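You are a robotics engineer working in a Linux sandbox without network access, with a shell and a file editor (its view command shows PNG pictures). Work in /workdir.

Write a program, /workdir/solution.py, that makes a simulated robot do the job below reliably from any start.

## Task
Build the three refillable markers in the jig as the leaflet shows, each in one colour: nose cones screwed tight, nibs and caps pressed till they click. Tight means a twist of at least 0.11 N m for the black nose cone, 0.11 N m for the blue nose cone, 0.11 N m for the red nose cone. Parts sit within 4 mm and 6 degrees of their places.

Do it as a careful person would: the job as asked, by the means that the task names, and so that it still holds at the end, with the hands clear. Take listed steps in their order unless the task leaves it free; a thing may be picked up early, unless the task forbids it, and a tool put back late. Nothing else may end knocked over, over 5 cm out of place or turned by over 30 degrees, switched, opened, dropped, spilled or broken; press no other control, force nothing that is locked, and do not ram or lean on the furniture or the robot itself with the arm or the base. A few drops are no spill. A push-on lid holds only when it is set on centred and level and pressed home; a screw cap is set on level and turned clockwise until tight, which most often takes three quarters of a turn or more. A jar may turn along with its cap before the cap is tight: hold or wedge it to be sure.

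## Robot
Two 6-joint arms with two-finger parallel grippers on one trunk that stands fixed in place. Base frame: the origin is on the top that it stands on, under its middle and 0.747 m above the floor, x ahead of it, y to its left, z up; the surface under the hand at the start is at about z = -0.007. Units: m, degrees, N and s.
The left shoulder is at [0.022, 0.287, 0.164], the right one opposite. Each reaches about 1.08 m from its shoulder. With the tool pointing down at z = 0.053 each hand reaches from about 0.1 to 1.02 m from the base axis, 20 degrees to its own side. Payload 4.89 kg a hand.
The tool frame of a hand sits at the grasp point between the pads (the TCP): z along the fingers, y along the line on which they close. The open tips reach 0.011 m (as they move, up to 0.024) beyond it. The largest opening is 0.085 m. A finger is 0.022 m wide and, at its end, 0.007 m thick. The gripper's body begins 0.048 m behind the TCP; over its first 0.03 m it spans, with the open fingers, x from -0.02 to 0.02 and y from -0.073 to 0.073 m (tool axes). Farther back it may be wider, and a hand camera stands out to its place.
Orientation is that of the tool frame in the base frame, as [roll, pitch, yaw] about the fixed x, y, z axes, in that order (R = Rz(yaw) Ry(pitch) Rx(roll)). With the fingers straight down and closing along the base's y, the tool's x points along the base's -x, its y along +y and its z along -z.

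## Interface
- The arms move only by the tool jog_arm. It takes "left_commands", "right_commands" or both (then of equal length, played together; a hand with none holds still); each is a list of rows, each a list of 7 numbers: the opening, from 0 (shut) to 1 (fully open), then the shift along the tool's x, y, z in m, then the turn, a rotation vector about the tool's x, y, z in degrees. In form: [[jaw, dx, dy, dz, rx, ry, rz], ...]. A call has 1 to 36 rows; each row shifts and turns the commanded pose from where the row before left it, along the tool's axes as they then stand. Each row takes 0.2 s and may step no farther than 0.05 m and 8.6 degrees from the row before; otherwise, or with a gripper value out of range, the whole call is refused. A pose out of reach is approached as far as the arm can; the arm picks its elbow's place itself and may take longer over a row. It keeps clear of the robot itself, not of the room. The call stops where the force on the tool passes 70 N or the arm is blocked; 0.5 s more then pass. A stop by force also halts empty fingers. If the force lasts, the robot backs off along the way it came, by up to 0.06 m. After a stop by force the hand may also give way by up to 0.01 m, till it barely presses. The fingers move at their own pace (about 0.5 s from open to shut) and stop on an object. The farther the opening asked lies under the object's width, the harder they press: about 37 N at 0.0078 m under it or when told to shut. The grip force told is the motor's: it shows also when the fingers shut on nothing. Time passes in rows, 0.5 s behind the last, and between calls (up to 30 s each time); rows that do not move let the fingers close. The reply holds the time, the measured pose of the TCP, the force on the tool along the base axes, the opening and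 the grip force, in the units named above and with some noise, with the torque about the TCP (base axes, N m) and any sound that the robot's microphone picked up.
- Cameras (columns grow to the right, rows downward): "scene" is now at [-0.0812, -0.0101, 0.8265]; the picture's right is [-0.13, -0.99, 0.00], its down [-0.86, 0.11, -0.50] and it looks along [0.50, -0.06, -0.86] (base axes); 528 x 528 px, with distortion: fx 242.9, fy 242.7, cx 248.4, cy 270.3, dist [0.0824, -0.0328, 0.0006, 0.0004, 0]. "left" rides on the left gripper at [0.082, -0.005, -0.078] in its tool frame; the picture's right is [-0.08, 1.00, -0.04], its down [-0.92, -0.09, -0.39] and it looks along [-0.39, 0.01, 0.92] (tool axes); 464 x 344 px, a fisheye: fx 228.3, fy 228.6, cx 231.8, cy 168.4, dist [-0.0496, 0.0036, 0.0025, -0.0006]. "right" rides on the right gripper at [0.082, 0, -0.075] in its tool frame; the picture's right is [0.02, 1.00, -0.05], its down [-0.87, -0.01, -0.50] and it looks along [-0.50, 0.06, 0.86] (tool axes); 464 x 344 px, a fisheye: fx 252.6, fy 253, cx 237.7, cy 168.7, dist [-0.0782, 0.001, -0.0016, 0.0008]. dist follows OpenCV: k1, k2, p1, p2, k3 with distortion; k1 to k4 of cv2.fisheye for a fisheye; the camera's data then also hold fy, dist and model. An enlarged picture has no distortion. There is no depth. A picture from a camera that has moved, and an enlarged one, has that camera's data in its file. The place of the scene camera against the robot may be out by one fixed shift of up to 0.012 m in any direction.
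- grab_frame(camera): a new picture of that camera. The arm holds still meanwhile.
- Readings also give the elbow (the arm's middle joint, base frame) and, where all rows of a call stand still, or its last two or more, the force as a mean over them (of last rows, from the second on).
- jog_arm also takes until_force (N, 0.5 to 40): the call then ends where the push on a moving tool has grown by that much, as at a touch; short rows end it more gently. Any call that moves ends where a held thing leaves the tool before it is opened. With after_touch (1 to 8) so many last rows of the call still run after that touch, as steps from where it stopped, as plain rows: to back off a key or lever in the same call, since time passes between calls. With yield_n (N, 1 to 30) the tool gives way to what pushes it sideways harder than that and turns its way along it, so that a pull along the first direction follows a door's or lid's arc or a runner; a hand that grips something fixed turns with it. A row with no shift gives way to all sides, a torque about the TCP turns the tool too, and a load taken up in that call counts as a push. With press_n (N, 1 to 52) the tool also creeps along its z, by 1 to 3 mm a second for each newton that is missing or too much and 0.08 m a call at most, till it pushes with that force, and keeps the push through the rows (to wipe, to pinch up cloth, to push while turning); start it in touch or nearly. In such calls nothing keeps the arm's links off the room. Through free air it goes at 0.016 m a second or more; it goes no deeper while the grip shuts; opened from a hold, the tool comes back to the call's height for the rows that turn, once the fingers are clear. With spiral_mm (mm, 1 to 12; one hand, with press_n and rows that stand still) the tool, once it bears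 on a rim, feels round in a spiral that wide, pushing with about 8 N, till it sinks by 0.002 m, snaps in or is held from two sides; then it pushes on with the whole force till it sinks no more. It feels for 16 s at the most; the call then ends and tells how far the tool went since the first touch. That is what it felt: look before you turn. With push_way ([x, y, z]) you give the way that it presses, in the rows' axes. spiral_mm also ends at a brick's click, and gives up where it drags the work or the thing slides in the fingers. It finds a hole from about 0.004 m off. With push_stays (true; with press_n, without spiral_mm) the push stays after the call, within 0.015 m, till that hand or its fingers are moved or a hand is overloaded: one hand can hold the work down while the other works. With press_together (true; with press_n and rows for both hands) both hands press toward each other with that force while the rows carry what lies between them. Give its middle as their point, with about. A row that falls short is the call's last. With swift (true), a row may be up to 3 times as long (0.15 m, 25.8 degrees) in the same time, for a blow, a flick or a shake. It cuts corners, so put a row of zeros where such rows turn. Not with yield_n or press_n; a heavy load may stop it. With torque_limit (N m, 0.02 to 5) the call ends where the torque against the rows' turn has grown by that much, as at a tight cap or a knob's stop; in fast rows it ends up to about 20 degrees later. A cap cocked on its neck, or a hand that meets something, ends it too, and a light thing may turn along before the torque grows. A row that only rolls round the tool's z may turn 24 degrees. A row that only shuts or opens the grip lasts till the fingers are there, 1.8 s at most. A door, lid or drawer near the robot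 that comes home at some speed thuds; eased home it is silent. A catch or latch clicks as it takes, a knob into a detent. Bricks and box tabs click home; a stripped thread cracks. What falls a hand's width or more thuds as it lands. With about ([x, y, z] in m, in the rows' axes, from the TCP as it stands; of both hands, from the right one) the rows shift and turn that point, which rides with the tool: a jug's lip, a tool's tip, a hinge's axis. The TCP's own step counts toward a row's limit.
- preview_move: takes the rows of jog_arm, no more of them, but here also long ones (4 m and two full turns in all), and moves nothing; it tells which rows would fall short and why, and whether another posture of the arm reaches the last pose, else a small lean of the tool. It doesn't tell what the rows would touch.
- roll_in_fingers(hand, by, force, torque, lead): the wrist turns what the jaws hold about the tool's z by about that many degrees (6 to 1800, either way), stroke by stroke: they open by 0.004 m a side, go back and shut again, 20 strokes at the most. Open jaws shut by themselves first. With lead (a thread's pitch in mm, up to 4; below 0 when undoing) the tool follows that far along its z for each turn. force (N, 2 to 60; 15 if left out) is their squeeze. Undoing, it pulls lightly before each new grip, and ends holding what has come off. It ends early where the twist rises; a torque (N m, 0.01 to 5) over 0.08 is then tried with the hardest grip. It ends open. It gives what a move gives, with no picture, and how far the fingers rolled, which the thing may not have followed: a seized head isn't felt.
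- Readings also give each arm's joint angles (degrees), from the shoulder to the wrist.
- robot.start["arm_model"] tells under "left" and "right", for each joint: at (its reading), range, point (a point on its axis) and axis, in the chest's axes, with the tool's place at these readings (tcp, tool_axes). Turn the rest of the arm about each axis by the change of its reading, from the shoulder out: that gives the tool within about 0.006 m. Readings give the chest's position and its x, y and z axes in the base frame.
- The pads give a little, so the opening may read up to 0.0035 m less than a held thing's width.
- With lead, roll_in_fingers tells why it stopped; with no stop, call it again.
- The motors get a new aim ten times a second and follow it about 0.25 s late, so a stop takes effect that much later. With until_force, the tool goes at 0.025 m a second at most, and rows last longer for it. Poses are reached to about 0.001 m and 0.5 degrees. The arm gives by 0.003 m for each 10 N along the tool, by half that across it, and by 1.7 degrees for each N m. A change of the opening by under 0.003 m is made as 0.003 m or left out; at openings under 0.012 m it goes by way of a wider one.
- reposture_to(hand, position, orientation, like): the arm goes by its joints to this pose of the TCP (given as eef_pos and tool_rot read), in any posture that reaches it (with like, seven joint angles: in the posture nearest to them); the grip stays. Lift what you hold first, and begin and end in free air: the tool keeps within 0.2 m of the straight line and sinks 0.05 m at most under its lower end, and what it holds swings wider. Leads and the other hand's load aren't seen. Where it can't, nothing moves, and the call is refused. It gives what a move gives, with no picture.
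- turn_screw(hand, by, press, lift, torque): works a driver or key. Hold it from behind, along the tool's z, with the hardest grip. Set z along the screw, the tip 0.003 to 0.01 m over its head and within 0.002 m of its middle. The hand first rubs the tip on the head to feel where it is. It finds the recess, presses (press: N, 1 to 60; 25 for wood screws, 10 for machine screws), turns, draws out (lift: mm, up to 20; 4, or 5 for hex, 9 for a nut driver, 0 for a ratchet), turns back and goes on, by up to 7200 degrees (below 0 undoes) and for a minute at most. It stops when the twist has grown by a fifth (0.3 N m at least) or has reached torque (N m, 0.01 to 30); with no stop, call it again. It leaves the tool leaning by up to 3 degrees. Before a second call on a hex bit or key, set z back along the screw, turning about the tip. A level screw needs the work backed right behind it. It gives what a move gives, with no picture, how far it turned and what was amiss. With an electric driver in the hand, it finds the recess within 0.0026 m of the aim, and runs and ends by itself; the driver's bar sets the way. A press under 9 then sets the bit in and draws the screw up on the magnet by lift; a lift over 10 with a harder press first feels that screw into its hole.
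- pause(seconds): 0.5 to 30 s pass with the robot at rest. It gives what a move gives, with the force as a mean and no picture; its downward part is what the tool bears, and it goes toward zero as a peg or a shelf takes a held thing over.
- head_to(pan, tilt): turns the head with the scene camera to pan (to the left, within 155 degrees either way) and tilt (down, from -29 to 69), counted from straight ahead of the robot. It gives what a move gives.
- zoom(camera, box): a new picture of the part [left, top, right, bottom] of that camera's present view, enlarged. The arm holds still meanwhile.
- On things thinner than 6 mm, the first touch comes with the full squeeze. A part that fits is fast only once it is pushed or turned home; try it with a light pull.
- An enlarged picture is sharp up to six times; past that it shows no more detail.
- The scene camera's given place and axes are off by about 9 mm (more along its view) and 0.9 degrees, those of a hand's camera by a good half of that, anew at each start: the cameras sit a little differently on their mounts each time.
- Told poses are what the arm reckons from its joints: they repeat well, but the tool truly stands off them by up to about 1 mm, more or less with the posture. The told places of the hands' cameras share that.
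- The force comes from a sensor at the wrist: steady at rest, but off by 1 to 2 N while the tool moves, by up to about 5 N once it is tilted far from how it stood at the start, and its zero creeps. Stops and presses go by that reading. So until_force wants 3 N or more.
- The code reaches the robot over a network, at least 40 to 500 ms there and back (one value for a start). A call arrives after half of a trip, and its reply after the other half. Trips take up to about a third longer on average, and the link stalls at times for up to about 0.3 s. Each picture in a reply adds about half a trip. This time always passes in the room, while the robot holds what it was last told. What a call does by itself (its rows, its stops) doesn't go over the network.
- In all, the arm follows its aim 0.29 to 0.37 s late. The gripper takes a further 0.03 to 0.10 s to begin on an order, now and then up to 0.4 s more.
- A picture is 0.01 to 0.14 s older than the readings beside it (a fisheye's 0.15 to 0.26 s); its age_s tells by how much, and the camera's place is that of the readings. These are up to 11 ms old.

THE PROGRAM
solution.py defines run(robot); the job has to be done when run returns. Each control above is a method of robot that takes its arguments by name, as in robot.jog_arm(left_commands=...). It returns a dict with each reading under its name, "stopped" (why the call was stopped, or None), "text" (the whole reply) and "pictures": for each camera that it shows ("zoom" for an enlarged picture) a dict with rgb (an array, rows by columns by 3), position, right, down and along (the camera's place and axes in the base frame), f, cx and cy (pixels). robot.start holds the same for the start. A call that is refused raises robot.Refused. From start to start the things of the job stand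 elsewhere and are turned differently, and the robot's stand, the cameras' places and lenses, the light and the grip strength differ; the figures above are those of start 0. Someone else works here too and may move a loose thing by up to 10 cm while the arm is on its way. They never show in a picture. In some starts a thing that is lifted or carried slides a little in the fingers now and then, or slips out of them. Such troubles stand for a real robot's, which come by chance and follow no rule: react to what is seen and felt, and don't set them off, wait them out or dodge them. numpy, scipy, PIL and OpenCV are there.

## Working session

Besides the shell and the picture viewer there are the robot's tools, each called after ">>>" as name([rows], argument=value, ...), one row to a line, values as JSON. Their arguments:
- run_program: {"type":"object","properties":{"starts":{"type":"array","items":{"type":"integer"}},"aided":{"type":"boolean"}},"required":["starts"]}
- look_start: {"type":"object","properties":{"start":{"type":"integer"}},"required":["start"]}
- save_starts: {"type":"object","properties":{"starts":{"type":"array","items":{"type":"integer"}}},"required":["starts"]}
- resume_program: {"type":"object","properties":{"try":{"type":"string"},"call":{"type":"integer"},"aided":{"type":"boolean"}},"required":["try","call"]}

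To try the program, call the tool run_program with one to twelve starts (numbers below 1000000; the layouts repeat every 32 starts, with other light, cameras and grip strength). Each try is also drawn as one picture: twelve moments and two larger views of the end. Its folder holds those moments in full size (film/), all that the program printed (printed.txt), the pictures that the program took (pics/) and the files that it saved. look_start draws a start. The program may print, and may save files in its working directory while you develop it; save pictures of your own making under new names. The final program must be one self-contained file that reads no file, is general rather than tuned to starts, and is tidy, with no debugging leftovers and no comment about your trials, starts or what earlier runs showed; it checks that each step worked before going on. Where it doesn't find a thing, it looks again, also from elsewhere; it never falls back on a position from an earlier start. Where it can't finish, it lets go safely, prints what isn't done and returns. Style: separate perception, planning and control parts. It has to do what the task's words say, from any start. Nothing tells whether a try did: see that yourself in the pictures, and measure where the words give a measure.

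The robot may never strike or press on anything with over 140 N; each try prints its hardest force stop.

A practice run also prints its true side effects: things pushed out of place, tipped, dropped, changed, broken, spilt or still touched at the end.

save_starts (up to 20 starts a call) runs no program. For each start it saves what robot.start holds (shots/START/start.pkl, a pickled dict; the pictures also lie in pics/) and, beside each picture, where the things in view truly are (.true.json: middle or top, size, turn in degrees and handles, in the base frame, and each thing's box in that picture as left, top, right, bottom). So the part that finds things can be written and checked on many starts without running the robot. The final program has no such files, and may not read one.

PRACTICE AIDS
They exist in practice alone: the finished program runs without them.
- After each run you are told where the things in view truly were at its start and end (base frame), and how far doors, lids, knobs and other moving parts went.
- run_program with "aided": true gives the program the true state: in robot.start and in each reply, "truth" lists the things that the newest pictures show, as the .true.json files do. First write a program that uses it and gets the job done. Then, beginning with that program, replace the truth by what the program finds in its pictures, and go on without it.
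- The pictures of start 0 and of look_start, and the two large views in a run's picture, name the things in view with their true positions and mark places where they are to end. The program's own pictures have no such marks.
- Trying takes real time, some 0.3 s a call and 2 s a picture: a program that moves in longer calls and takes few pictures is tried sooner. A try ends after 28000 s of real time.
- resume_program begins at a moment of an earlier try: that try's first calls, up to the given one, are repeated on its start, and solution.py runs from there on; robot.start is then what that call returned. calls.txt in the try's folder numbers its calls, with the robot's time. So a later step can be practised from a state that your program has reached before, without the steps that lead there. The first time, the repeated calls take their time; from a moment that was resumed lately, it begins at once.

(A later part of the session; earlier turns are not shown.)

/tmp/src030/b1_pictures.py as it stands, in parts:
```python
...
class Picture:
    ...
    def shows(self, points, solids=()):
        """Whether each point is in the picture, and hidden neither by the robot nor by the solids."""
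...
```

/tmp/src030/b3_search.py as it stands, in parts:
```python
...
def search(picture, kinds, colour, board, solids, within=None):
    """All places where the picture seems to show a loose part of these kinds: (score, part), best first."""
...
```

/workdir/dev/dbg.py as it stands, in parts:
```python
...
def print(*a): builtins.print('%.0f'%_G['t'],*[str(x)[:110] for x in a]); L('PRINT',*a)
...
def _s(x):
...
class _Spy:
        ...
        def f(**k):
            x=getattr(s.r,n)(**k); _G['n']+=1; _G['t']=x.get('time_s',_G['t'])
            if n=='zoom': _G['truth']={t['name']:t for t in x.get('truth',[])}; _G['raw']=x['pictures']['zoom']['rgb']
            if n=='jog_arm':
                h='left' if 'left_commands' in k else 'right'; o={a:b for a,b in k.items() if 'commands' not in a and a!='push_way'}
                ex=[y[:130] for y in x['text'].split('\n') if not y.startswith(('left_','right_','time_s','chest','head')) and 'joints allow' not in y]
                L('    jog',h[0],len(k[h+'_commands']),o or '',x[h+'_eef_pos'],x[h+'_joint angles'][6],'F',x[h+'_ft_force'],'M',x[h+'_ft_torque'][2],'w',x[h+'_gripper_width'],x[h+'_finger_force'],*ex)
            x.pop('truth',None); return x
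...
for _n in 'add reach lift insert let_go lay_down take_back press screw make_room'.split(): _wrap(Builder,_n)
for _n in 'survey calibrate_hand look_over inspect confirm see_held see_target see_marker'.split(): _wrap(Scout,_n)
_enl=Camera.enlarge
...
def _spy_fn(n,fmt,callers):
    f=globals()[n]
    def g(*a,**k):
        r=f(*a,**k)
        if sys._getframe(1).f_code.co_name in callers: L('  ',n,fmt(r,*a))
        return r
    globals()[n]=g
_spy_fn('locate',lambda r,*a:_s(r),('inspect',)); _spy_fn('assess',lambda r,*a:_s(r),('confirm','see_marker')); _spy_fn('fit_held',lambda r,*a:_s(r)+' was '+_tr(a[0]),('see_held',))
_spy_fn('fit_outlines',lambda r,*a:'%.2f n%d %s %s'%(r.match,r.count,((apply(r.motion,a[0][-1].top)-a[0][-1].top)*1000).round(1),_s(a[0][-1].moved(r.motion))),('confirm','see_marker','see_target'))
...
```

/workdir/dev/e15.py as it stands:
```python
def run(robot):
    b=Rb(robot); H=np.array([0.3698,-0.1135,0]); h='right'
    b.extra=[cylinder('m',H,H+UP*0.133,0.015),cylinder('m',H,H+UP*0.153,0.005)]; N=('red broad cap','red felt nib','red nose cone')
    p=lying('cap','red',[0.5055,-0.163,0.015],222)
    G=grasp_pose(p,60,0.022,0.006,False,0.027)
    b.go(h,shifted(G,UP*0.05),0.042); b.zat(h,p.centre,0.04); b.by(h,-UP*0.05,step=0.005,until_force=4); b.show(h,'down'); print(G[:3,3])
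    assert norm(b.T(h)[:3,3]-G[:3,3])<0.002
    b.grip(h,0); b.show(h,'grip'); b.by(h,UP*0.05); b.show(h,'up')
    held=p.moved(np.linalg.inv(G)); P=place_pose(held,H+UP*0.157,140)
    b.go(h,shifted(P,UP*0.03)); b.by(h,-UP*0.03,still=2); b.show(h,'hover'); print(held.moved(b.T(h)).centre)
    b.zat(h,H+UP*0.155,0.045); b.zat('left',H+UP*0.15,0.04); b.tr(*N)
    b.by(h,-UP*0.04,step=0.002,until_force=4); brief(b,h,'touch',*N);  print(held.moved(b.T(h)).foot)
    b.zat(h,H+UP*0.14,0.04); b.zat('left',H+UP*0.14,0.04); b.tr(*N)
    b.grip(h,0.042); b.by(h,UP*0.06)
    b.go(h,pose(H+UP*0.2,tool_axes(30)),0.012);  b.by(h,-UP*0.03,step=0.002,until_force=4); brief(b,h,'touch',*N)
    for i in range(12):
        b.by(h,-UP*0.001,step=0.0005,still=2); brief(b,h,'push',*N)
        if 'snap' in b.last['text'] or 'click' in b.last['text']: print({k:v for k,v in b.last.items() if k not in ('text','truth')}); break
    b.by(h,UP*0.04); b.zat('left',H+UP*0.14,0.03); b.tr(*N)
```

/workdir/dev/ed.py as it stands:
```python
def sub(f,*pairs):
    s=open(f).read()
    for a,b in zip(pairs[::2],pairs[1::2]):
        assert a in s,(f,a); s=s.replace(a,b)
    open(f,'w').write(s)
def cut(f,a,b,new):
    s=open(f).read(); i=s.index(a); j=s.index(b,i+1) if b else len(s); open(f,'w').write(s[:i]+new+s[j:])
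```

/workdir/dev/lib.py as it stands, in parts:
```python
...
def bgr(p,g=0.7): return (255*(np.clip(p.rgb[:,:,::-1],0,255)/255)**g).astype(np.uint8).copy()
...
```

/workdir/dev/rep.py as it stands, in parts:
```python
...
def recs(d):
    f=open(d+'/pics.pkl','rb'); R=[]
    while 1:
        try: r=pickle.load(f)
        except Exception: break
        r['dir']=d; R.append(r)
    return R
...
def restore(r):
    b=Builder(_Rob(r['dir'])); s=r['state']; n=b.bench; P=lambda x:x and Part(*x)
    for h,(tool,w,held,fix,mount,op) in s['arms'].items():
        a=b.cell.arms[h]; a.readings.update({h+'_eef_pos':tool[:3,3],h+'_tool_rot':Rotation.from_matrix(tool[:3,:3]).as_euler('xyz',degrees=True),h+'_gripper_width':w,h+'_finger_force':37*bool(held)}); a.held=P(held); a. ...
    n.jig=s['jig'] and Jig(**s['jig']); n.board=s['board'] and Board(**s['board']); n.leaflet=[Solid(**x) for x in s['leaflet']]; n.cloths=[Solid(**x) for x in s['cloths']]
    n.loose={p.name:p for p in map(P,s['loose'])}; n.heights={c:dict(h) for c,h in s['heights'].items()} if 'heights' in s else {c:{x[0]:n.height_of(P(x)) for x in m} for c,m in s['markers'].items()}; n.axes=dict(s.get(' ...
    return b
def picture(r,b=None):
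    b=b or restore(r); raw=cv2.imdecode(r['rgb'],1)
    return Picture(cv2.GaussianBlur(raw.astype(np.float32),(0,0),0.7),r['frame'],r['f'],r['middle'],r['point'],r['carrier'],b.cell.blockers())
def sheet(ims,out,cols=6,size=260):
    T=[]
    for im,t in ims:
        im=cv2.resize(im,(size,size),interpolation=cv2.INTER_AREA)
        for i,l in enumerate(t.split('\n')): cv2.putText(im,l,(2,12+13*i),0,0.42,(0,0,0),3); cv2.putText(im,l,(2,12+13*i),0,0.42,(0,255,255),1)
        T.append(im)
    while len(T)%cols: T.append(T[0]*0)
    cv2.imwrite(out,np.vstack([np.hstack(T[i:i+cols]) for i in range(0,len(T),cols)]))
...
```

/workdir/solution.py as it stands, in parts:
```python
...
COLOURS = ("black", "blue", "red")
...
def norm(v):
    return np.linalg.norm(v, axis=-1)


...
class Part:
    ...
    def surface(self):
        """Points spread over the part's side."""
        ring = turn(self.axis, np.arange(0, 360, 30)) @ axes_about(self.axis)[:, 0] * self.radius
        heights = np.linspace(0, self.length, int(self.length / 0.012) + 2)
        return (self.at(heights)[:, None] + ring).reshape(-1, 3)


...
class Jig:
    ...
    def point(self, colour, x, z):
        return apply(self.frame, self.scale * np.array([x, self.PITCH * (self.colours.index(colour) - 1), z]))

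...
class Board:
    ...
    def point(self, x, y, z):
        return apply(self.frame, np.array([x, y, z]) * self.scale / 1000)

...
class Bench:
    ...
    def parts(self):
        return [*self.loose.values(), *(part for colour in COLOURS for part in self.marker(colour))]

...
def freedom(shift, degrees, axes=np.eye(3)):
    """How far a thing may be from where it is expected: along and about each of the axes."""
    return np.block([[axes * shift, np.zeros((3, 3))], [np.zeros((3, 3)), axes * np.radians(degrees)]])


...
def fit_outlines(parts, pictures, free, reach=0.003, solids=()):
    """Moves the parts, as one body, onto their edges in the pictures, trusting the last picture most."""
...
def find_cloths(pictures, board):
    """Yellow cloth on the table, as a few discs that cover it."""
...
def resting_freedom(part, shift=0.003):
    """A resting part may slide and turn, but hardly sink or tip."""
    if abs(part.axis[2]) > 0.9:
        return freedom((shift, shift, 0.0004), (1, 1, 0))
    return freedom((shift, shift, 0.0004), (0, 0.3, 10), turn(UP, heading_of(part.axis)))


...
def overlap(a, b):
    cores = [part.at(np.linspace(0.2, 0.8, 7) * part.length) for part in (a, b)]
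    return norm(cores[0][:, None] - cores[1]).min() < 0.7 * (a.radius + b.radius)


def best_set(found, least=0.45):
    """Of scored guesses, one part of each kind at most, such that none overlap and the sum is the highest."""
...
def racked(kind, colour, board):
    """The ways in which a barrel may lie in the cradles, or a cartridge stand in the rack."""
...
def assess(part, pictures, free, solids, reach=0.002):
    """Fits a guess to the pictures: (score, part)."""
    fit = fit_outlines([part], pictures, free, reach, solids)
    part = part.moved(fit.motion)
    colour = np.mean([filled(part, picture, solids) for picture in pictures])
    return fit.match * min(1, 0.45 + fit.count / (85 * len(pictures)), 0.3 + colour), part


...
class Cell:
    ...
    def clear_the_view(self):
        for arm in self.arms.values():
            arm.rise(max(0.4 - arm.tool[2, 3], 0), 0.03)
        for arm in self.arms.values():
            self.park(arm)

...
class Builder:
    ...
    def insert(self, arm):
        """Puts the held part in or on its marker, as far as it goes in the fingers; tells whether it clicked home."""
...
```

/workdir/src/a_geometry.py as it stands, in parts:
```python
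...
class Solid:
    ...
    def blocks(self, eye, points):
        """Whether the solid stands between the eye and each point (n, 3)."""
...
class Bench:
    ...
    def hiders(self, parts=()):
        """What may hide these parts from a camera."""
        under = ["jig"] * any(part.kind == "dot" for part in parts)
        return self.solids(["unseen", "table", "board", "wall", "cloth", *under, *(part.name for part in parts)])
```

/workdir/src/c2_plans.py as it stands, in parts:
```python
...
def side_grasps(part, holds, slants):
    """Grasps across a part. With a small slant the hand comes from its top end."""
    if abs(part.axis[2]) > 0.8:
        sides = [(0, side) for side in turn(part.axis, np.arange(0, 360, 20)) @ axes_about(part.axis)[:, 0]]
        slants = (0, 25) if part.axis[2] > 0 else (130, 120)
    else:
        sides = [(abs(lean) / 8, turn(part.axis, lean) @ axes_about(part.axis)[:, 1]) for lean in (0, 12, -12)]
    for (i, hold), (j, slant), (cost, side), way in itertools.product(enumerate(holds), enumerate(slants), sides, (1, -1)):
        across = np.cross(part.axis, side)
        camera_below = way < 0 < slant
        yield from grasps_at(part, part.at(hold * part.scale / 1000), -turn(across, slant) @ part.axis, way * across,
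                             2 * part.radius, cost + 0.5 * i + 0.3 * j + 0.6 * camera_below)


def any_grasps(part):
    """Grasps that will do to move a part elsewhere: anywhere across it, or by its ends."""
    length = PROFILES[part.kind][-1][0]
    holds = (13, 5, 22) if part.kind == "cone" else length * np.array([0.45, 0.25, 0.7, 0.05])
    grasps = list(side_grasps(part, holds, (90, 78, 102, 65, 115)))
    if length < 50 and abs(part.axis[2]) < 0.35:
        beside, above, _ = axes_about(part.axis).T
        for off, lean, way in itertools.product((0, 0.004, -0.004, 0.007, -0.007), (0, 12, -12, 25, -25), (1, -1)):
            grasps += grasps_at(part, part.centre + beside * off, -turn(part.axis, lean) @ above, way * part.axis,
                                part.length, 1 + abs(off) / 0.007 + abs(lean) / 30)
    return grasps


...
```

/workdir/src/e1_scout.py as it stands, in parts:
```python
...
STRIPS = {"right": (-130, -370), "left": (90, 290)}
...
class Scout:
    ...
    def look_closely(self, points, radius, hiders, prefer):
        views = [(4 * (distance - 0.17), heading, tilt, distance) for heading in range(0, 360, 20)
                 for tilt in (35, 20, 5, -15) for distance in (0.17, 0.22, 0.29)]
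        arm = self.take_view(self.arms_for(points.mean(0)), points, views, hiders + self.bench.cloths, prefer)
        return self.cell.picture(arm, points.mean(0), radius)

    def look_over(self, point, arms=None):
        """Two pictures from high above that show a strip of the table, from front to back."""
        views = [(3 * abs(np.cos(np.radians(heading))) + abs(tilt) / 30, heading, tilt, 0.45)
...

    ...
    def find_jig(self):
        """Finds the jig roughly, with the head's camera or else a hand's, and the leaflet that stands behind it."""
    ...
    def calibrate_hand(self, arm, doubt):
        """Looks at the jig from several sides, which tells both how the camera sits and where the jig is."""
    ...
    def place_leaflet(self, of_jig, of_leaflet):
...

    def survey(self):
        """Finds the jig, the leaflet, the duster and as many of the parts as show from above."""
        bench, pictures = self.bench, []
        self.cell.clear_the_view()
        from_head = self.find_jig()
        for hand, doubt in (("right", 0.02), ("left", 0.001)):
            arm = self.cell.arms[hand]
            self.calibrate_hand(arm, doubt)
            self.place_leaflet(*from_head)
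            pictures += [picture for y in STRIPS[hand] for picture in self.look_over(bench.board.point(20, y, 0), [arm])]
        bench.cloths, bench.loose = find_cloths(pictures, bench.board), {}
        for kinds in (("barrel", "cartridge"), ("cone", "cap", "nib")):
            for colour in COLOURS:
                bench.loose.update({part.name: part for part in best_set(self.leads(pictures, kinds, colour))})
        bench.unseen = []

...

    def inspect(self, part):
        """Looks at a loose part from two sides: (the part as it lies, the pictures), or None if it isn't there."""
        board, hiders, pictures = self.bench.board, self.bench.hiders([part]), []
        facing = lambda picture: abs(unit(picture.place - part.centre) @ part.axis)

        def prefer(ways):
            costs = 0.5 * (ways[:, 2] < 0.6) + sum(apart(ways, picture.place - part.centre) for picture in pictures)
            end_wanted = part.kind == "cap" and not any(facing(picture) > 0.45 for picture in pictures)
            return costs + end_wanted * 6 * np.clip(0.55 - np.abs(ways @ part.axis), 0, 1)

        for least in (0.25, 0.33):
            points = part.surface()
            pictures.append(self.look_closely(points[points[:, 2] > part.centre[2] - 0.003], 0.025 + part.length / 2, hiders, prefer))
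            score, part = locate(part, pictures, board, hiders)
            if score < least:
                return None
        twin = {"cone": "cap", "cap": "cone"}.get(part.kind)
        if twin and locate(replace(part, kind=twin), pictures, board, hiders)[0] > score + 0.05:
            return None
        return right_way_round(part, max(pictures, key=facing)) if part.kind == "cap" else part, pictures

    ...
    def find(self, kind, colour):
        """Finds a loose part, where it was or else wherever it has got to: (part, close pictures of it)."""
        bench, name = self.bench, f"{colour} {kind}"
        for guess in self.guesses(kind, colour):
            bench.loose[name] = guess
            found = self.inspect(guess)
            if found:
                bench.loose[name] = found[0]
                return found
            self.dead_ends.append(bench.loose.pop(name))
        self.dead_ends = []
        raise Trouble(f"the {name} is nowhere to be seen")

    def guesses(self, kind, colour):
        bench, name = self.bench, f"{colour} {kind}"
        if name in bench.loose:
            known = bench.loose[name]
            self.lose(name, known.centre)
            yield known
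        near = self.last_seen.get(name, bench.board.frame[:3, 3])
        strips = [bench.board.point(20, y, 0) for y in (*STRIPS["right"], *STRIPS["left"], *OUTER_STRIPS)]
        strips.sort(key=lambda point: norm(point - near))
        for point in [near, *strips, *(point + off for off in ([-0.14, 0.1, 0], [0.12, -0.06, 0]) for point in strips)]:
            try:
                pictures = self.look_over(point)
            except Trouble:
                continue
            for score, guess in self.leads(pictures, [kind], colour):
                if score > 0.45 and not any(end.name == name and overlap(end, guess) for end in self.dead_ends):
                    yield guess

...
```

```bash
cd /workdir && grep -v ' jog \| pic ' /tmp/w5/log.txt | sed -E 's/ +/ /g' | grep -m1 -B6 'PRINT black barrel: the fingers' | cut -c1-200;  grep -v ' jog \| pic ' /tmp/w5/log.txt | sed -E 's/ +/ /g' | grep -m1 -A14 'add cap red' | cut -c1-200; cat > /tmp/t12.py <<'E'
exec(open('/workdir/dev/rep.py').read())
R=recs('/tmp/w5'); ims=[]
for r in R: r['dir']='/tmp/w5'
S=[r for r in R if r['tag']=='inspect' and r['state']['job']==('barrel','black')][2:4]+[r for r in R if r['tag']=='inspect' and r['state']['job']==('cap','red')][:2]+[r for r in R if r['tag']=='calibrate_hand' and r['cam']=='left'][-8:]
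sheet([(bgr(picture(r)),str(r['n'])) for r in S],'v/a.png',6,220)
E
python3 /tmp/t12.py
```

```text
 222.7 #106 locate [0.9815 <black barrel [0.3039 0.1639 0.0117] ax[-0.01 -1. 0. ] err[ 0. -0.1 -0.1] tilt90>]
 228.5 #108 locate [0.9839 <black barrel [0.3039 0.164 0.0118] ax[-0.01 -1. 0. ] err[ 0. -0. -0.1] tilt90>]
 228.5 #108 < inspect [<black barrel [0.3039 0.164 0.0118] ax[-0.01 -1. 0. ] err[ 0. -0. -0.1] tilt90> [pic41 pic42]] cpu1.3
 228.5 #108 > make_room <black barrel [0.3039 0.164 0.0118] ax[-0.01 -1. 0. ] err[ 0. -0. -0.1] tilt90>
 228.5 #108 ! make_room Trouble('the fingers cannot get at it')
 228.5 #108 ! add Trouble('the fingers cannot get at it')
 228.5 #108 PRINT black barrel: the fingers cannot get at it
1296.4 #595 > add cap red
1296.4 #595 > look_over [ 0.3531 -0.022 -0.0007]
1300.2 #598 < look_over [pic218 pic219] cpu0.1
1300.2 #598 > look_over [ 0.3728 0.0645 -0.0007]
1303.3 #601 < look_over [pic220 pic221] cpu0.1
1303.3 #601 > look_over [ 0.3715 -0.1473 -0.0007]
1307.2 #604 < look_over [pic222 pic223] cpu0.1
1307.2 #604 > look_over [ 0.374 0.257 -0.0007]
1318.4 #608 < look_over [pic224 pic225] cpu0.2
1318.4 #608 > look_over [ 0.3702 -0.3783 -0.0007]
1330.0 #612 < look_over [pic226 pic227] cpu0.2
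1330.0 #612 > look_over [ 0.3753 0.4784 -0.0007]
1341.2 #616 < look_over [pic228 pic229] cpu0.2
1341.2 #616 > look_over [ 0.3689 -0.5805 -0.0007]
1351.4 #620 < look_over [pic230 pic231] cpu0.2
```

View /workdir/v/a.png

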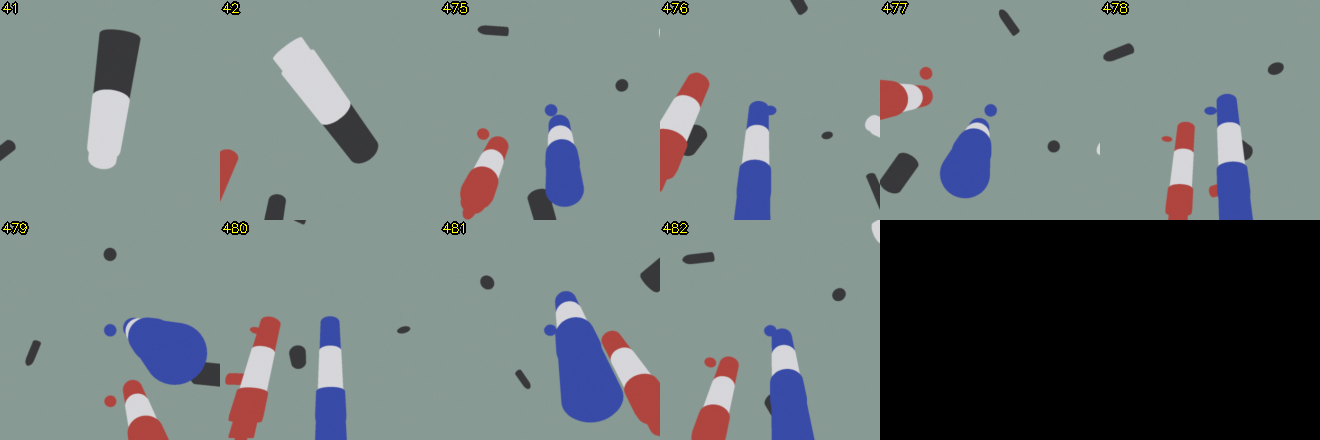

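```bash
cd /workdir && export OMP_NUM_THREADS=1 && cat > /tmp/t12.py <<'E'
exec(open('/workdir/dev/rep.py').read())
R=recs('/tmp/w5')
for r in R:
    if r['tag']=='look_over' and r['n']<232:
        b=restore(r); p=picture(r,b); c=r['truth']['red broad cap']['centre']
        if replace(p,blockers=[]).shows(c): print(r['n'],r['cam'],c,p.shows(c),[s.name for s in b.bench.hiders() if s.blocks(p.place,c[None])[0]],round(b.bench.jig.scale,3),[round(s,2) for s,q in search(p,['cap'],'red',b.bench.board,[])][:1])
E
python3 /tmp/t12.py; grep best_set /tmp/w5/log.txt | grep 'red \(cap\|cone\)' | cut -c1-200
```

```text
9 right [ 0.587  -0.2539  0.0044] True [] 0.963 [np.float64(1.0)]
11 right [ 0.587  -0.2539  0.0044] True [] 0.963 [np.float64(1.0)]
52 right [ 0.587  -0.2539  0.0044] True ['red cap'] 0.963 [np.float64(0.82)]
63 right [ 0.587  -0.2539  0.0044] True ['red cap'] 0.963 [np.float64(1.0)]
65 right [ 0.587  -0.2539  0.0044] True ['red cap'] 0.963 [np.float64(1.0)]
93 right [ 0.587  -0.2539  0.0044] True ['red barrel'] 0.963 [np.float64(0.82)]
104 right [ 0.587  -0.2539  0.0044] True ['red barrel'] 0.963 [np.float64(1.0)]
107 right [ 0.587  -0.2539  0.0044] True ['red barrel'] 0.963 [np.float64(1.0)]
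166 right [ 0.587  -0.2539  0.0044] True ['red barrel'] 0.963 [np.float64(0.82)]
175 right [ 0.587  -0.2539  0.0044] True ['red barrel'] 0.963 [np.float64(1.0)]
176 right [ 0.587  -0.2539  0.0044] True ['red barrel'] 0.963 [np.float64(1.0)]
187 left [ 0.587  -0.2539  0.0044] True ['red barrel'] 0.963 [np.float64(0.8)]
223 right [ 0.587  -0.2539  0.0044] True ['red barrel'] 0.963 [np.float64(1.0)]
226 right [ 0.587  -0.2539  0.0044] True ['red barrel'] 0.963 [np.float64(1.0)]
  77.2 #42      best_set red cap 1.00 [ 0.587 -0.254  0.004] red nib 1.00 [ 0.408 -0.151  0.004] red cone 1.00 [ 0.19  -0.215  0.014]
 344.5 #169      best_set red nib 1.00 [ 0.41  -0.245  0.004] red cone 0.99 [ 0.19  -0.215  0.014]
 503.8 #244      best_set red nib 1.00 [ 0.41  -0.245  0.004] red cone 1.00 [ 0.19  -0.215  0.014]
```

```bash
cd /workdir && export OMP_NUM_THREADS=1 && python3 - <<'E'
import sys; sys.path.insert(0,'dev')
from ed import *
S='src/e1_scout.py'
cut(S,'    def survey(','    def inspect(','''    def jig_is_in_place(self):
        dots = self.bench.jig.dots
        points, hiders = np.vstack([dot.surface() for dot in dots]), self.bench.hiders(dots)
        picture = self.look_closely(points, 0.115, hiders, lambda ways: 3 * (1 - ways[:, 2]))
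        fit = fit_outlines(dots, [picture], freedom((0.002, 0.002, 0), 0), 0.003, hiders)
        return fit.match > 0.5 and norm(fit.motion[:3, 3]) < 0.002

    def survey(self):
        """Finds the jig, the leaflet, the duster and as many of the loose parts as show from above."""
        bench, pictures, from_head = self.bench, [], None
        if bench.unseen or not self.jig_is_in_place():
            self.cell.clear_the_view()
            from_head = self.find_jig()
        for hand, doubt in (("right", 0.02), ("left", 0.001)):
            arm = self.cell.arms[hand]
            if from_head:
                self.calibrate_hand(arm, doubt)
                self.place_leaflet(*from_head)
            pictures += [picture for y in STRIPS[hand] for picture in self.look_over(bench.board.point(20, y, 0), [arm])]
        bench.cloths, bench.loose, bench.unseen = find_cloths(pictures, bench.board), {}, []
        for kinds in (("barrel", "cartridge"), ("cone", "cap", "nib")):
            for colour in COLOURS:
                leads = self.leads(pictures, [kind for kind in kinds if kind not in bench.heights[colour]], colour)
                bench.loose.update({part.name: part for part in best_set(leads)})

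    def leads(self, pictures, kinds, colour, doubted=()):
        """Where the pictures seem to show parts of these kinds: (score, part), best first.

        The places of known parts are left out, but for the doubted ones, which may have been mistaken.
        """
        board, hiders = self.bench.board, self.bench.hiders(doubted)
        ways = [way for kind in kinds for way in racked(kind, colour, board)]
        found = [assess(way, [picture], resting_freedom(way), hiders, 0.004)
                 for way in ways for picture in pictures if picture.shows(way.centre)]
        found = [(score + 0.3, part) for score, part in found if score > 0.3]
        kinds = [kind for kind in kinds if not any(part.kind == kind and score > 0.75 for score, part in found)]
        found += [lead for picture in pictures if kinds for lead in search(picture, kinds, colour, board, hiders)]
        taken = [part for part in self.bench.parts() if part not in doubted]
        return sorted((lead for lead in found if not any(overlap(lead[1], part) for part in taken)), key=lambda f: -f[0])

''')
sub(S,'for least in (0.25, 0.33):','for least in (0.25, 0.45 - 0.04 * self.cell.whim):','''            bench.loose[name] = guess
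            found = self.inspect(guess)
            if found:
                bench.loose[name] = found[0]
                return found
            self.dead_ends.append(bench.loose.pop(name))
''','''            known = bench.loose
            bench.loose = {name: guess, **{part.name: part for part in known.values() if not overlap(part, guess)}}
            try:
                found = self.inspect(guess)
            except Trouble:
                found = None
            if found:
                bench.loose[name] = found[0]
                return found
            bench.loose = known
            self.dead_ends.append(guess)
''','''            for score, guess in self.leads(pictures, [kind], colour):
                if score > 0.45 and not any(end.name == name and overlap(end, guess) for end in self.dead_ends):
''','''            doubted = [part for part in bench.loose.values() if part.colour == colour]
            for score, guess in self.leads(pictures, [kind], colour, doubted):
                least = 0.65 if any(overlap(guess, part) for part in doubted) else 0.45
                if score > least and not any(end.name == name and overlap(end, guess) for end in self.dead_ends):
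''')
sub('src/c2_plans.py','''    holds = (13, 5, 22) if part.kind == "cone" else length * np.array([0.45, 0.25, 0.7, 0.05])
''','''    holds = sorted(np.arange(3, {"cone": 26, "nib": 26, "barrel": 89}.get(part.kind, length), 4.0),
                   key=lambda hold: abs(hold - 0.45 * length))
''','cost + 0.5 * i + 0.3 * j','cost + 2 * i / len(holds) + 0.3 * j')
sub('dev/dbg.py',"_spy_fn('assess',lambda r,*a:_s(r),('confirm','see_marker')); ","","'survey calibrate_hand","'survey jig_is_in_place calibrate_hand")
E
cat src/*.py dev/dbg.py > solution.py; cp solution.py /tmp/sol_a.py
(timeout 560 python3 dev/mock.py 19 0.004 > /tmp/m27.txt 2>&1 &) ; timeout 560 python3 dev/mock.py 5 0.01 2>&1 | grep -v 'SLIDE' | tail -20; sleep 5; tail -20 /tmp/m27.txt
```

```text
MOVED red nib
MOVED black cap
DROP black barrel
214 black barrel: the held thing left the tool
DROP black cartridge
453 black cartridge: the held thing left the tool
DROP black cartridge
498 black cartridge: the held thing left the tool
DROP black cartridge
556 black cartridge: the held thing left the tool
DROP blue cone
871 blue cone: the held thing left the tool
MOVED red cap
1616 All three markers are built.
on markers 15 t 1616
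DROP blue cartridge
388 blue cartridge: the held thing left the tool
DROP red cone
562 red cone: the held thing left the tool
654 blue cone: the fingers did not get its neck
SLIDE black cone
DROP red cone
878 red cone: the held thing left the tool
901 blue cone: the fingers did not get its neck
SLIDE red cone
1121 blue cone: the fingers did not get its neck
1139 blue cone: the fingers did not get its neck
1164 blue cone: the fingers did not get its neck
1226 blue cone: the fingers did not get its neck
1244 blue cone: the fingers did not get its neck
DROP red nib
1304 red nib: the held thing left the tool
MOVED black cap
1582 Not done: blue cone, blue nib, blue cap
on markers 12 t 1582
```

```bash
cd /workdir && sed -E 's/ +/ /g' /tmp/w19/log.txt | grep -m1 -B26 'PRINT blue cone: the fingers did' | grep -v ' pic ' | tr -d "'," | cut -c1-150
```

```text
 624.4 #261 fit_outlines 0.93 n59 [ 0. -0. 0.] <blue cartridge [ 0.3026 -0.0048 0.0658] ax[0. 0. 1.] err[ 0. -0.1 -18.6] tilt180>
 624.4 #261 < see_target [ 0. -0. 0.] cpu0.1
 624.4 #261 > see_held right
 624.4 #262 fit_held [0.8643 <blue cone [ 0.3026 -0.0048 0.1533] ax[-0. 0. 1.] err[-0.1 -0. -0.1] tilt0>] was err[-0.2 -0. -0. ] tilt0
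 624.4 #262 < see_held 5.398e-05 cpu0.1
 627.1 #263 jog r 4 [0.288 -0.01 0.1558] 0 F [0 0 0] M 0 w 0.0292 37 
 628.4 #264 jog r 2 [0.2881 -0.0101 0.1487] 0 F [0 0 0] M 0 w 0.0292 37 
 632.1 #265 jog r 15 {until_force: 4} [0.2881 -0.0101 0.1278] 0 F [0 0 0] M 0 w 0.0292 37 force changed
 633.2 #266 jog r 12 {until_force: 4} [0.2881 -0.0101 0.1278] 0 F [0 0 0] M 0 w 0.0292 37 force changed
 633.2 #266 > let_go right 0.03921
 634.5 #267 jog r 2 [0.2881 -0.0101 0.1278] 0 F [0 0 0] M 0 w 0.0392 0 
 636.4 #268 jog r 5 [0.2881 -0.0101 0.1744] 0 F [0 0 0] M 0 w 0.0392 0 
 636.4 #268 < let_go <blue cone [ 0.3027 -0.0048 0.1225] ax[0. 0. 1.] err[ -0. -0.1 -30.9] tilt0> cpu0.0
 636.4 #268 < insert False cpu0.3
 636.4 #268 > screw <blue cone [ 0.3026 -0.0048 0.1225] ax[0. 0. 1.] err[ -0.1 -0. -30.9] tilt0>
 644.5 #269 jog r 36 [0.3026 -0.0048 0.1795] 0 F [0 0 0] M 0 w 0.0324 0 
 645.8 #270 jog r 2 [0.3026 -0.0048 0.1795] 0 F [0 0 0] M 0 w 0.0324 0 
 647.1 #271 jog r 2 [0.3026 -0.0048 0.1744] 0 F [0 0 0] M 0 w 0.0324 0 
 650.0 #272 jog r 10 {until_force: 4} [0.3026 -0.0048 0.1544] 0 F [0 0 0] M 0 w 0.0324 0 
 651.3 #273 jog r 2 [0.3026 -0.0048 0.1544] 0 F [0 0 0] M 0 w 0.0157 37 
 652.6 #274 jog r 2 [0.3026 -0.0048 0.1544] 0 F [0 0 0] M 0 w 0.0324 0 
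 654.1 #275 jog r 3 [0.3026 -0.0048 0.1844] 0 F [0 0 0] M 0 w 0.0324 0 
 654.1 #275 ! screw Trouble(the fingers did not get its neck)
 654.1 #275 ! add Trouble(the fingers did not get its neck)
 654.1 #275 PRINT blue cone: the fingers did not get its neck
```

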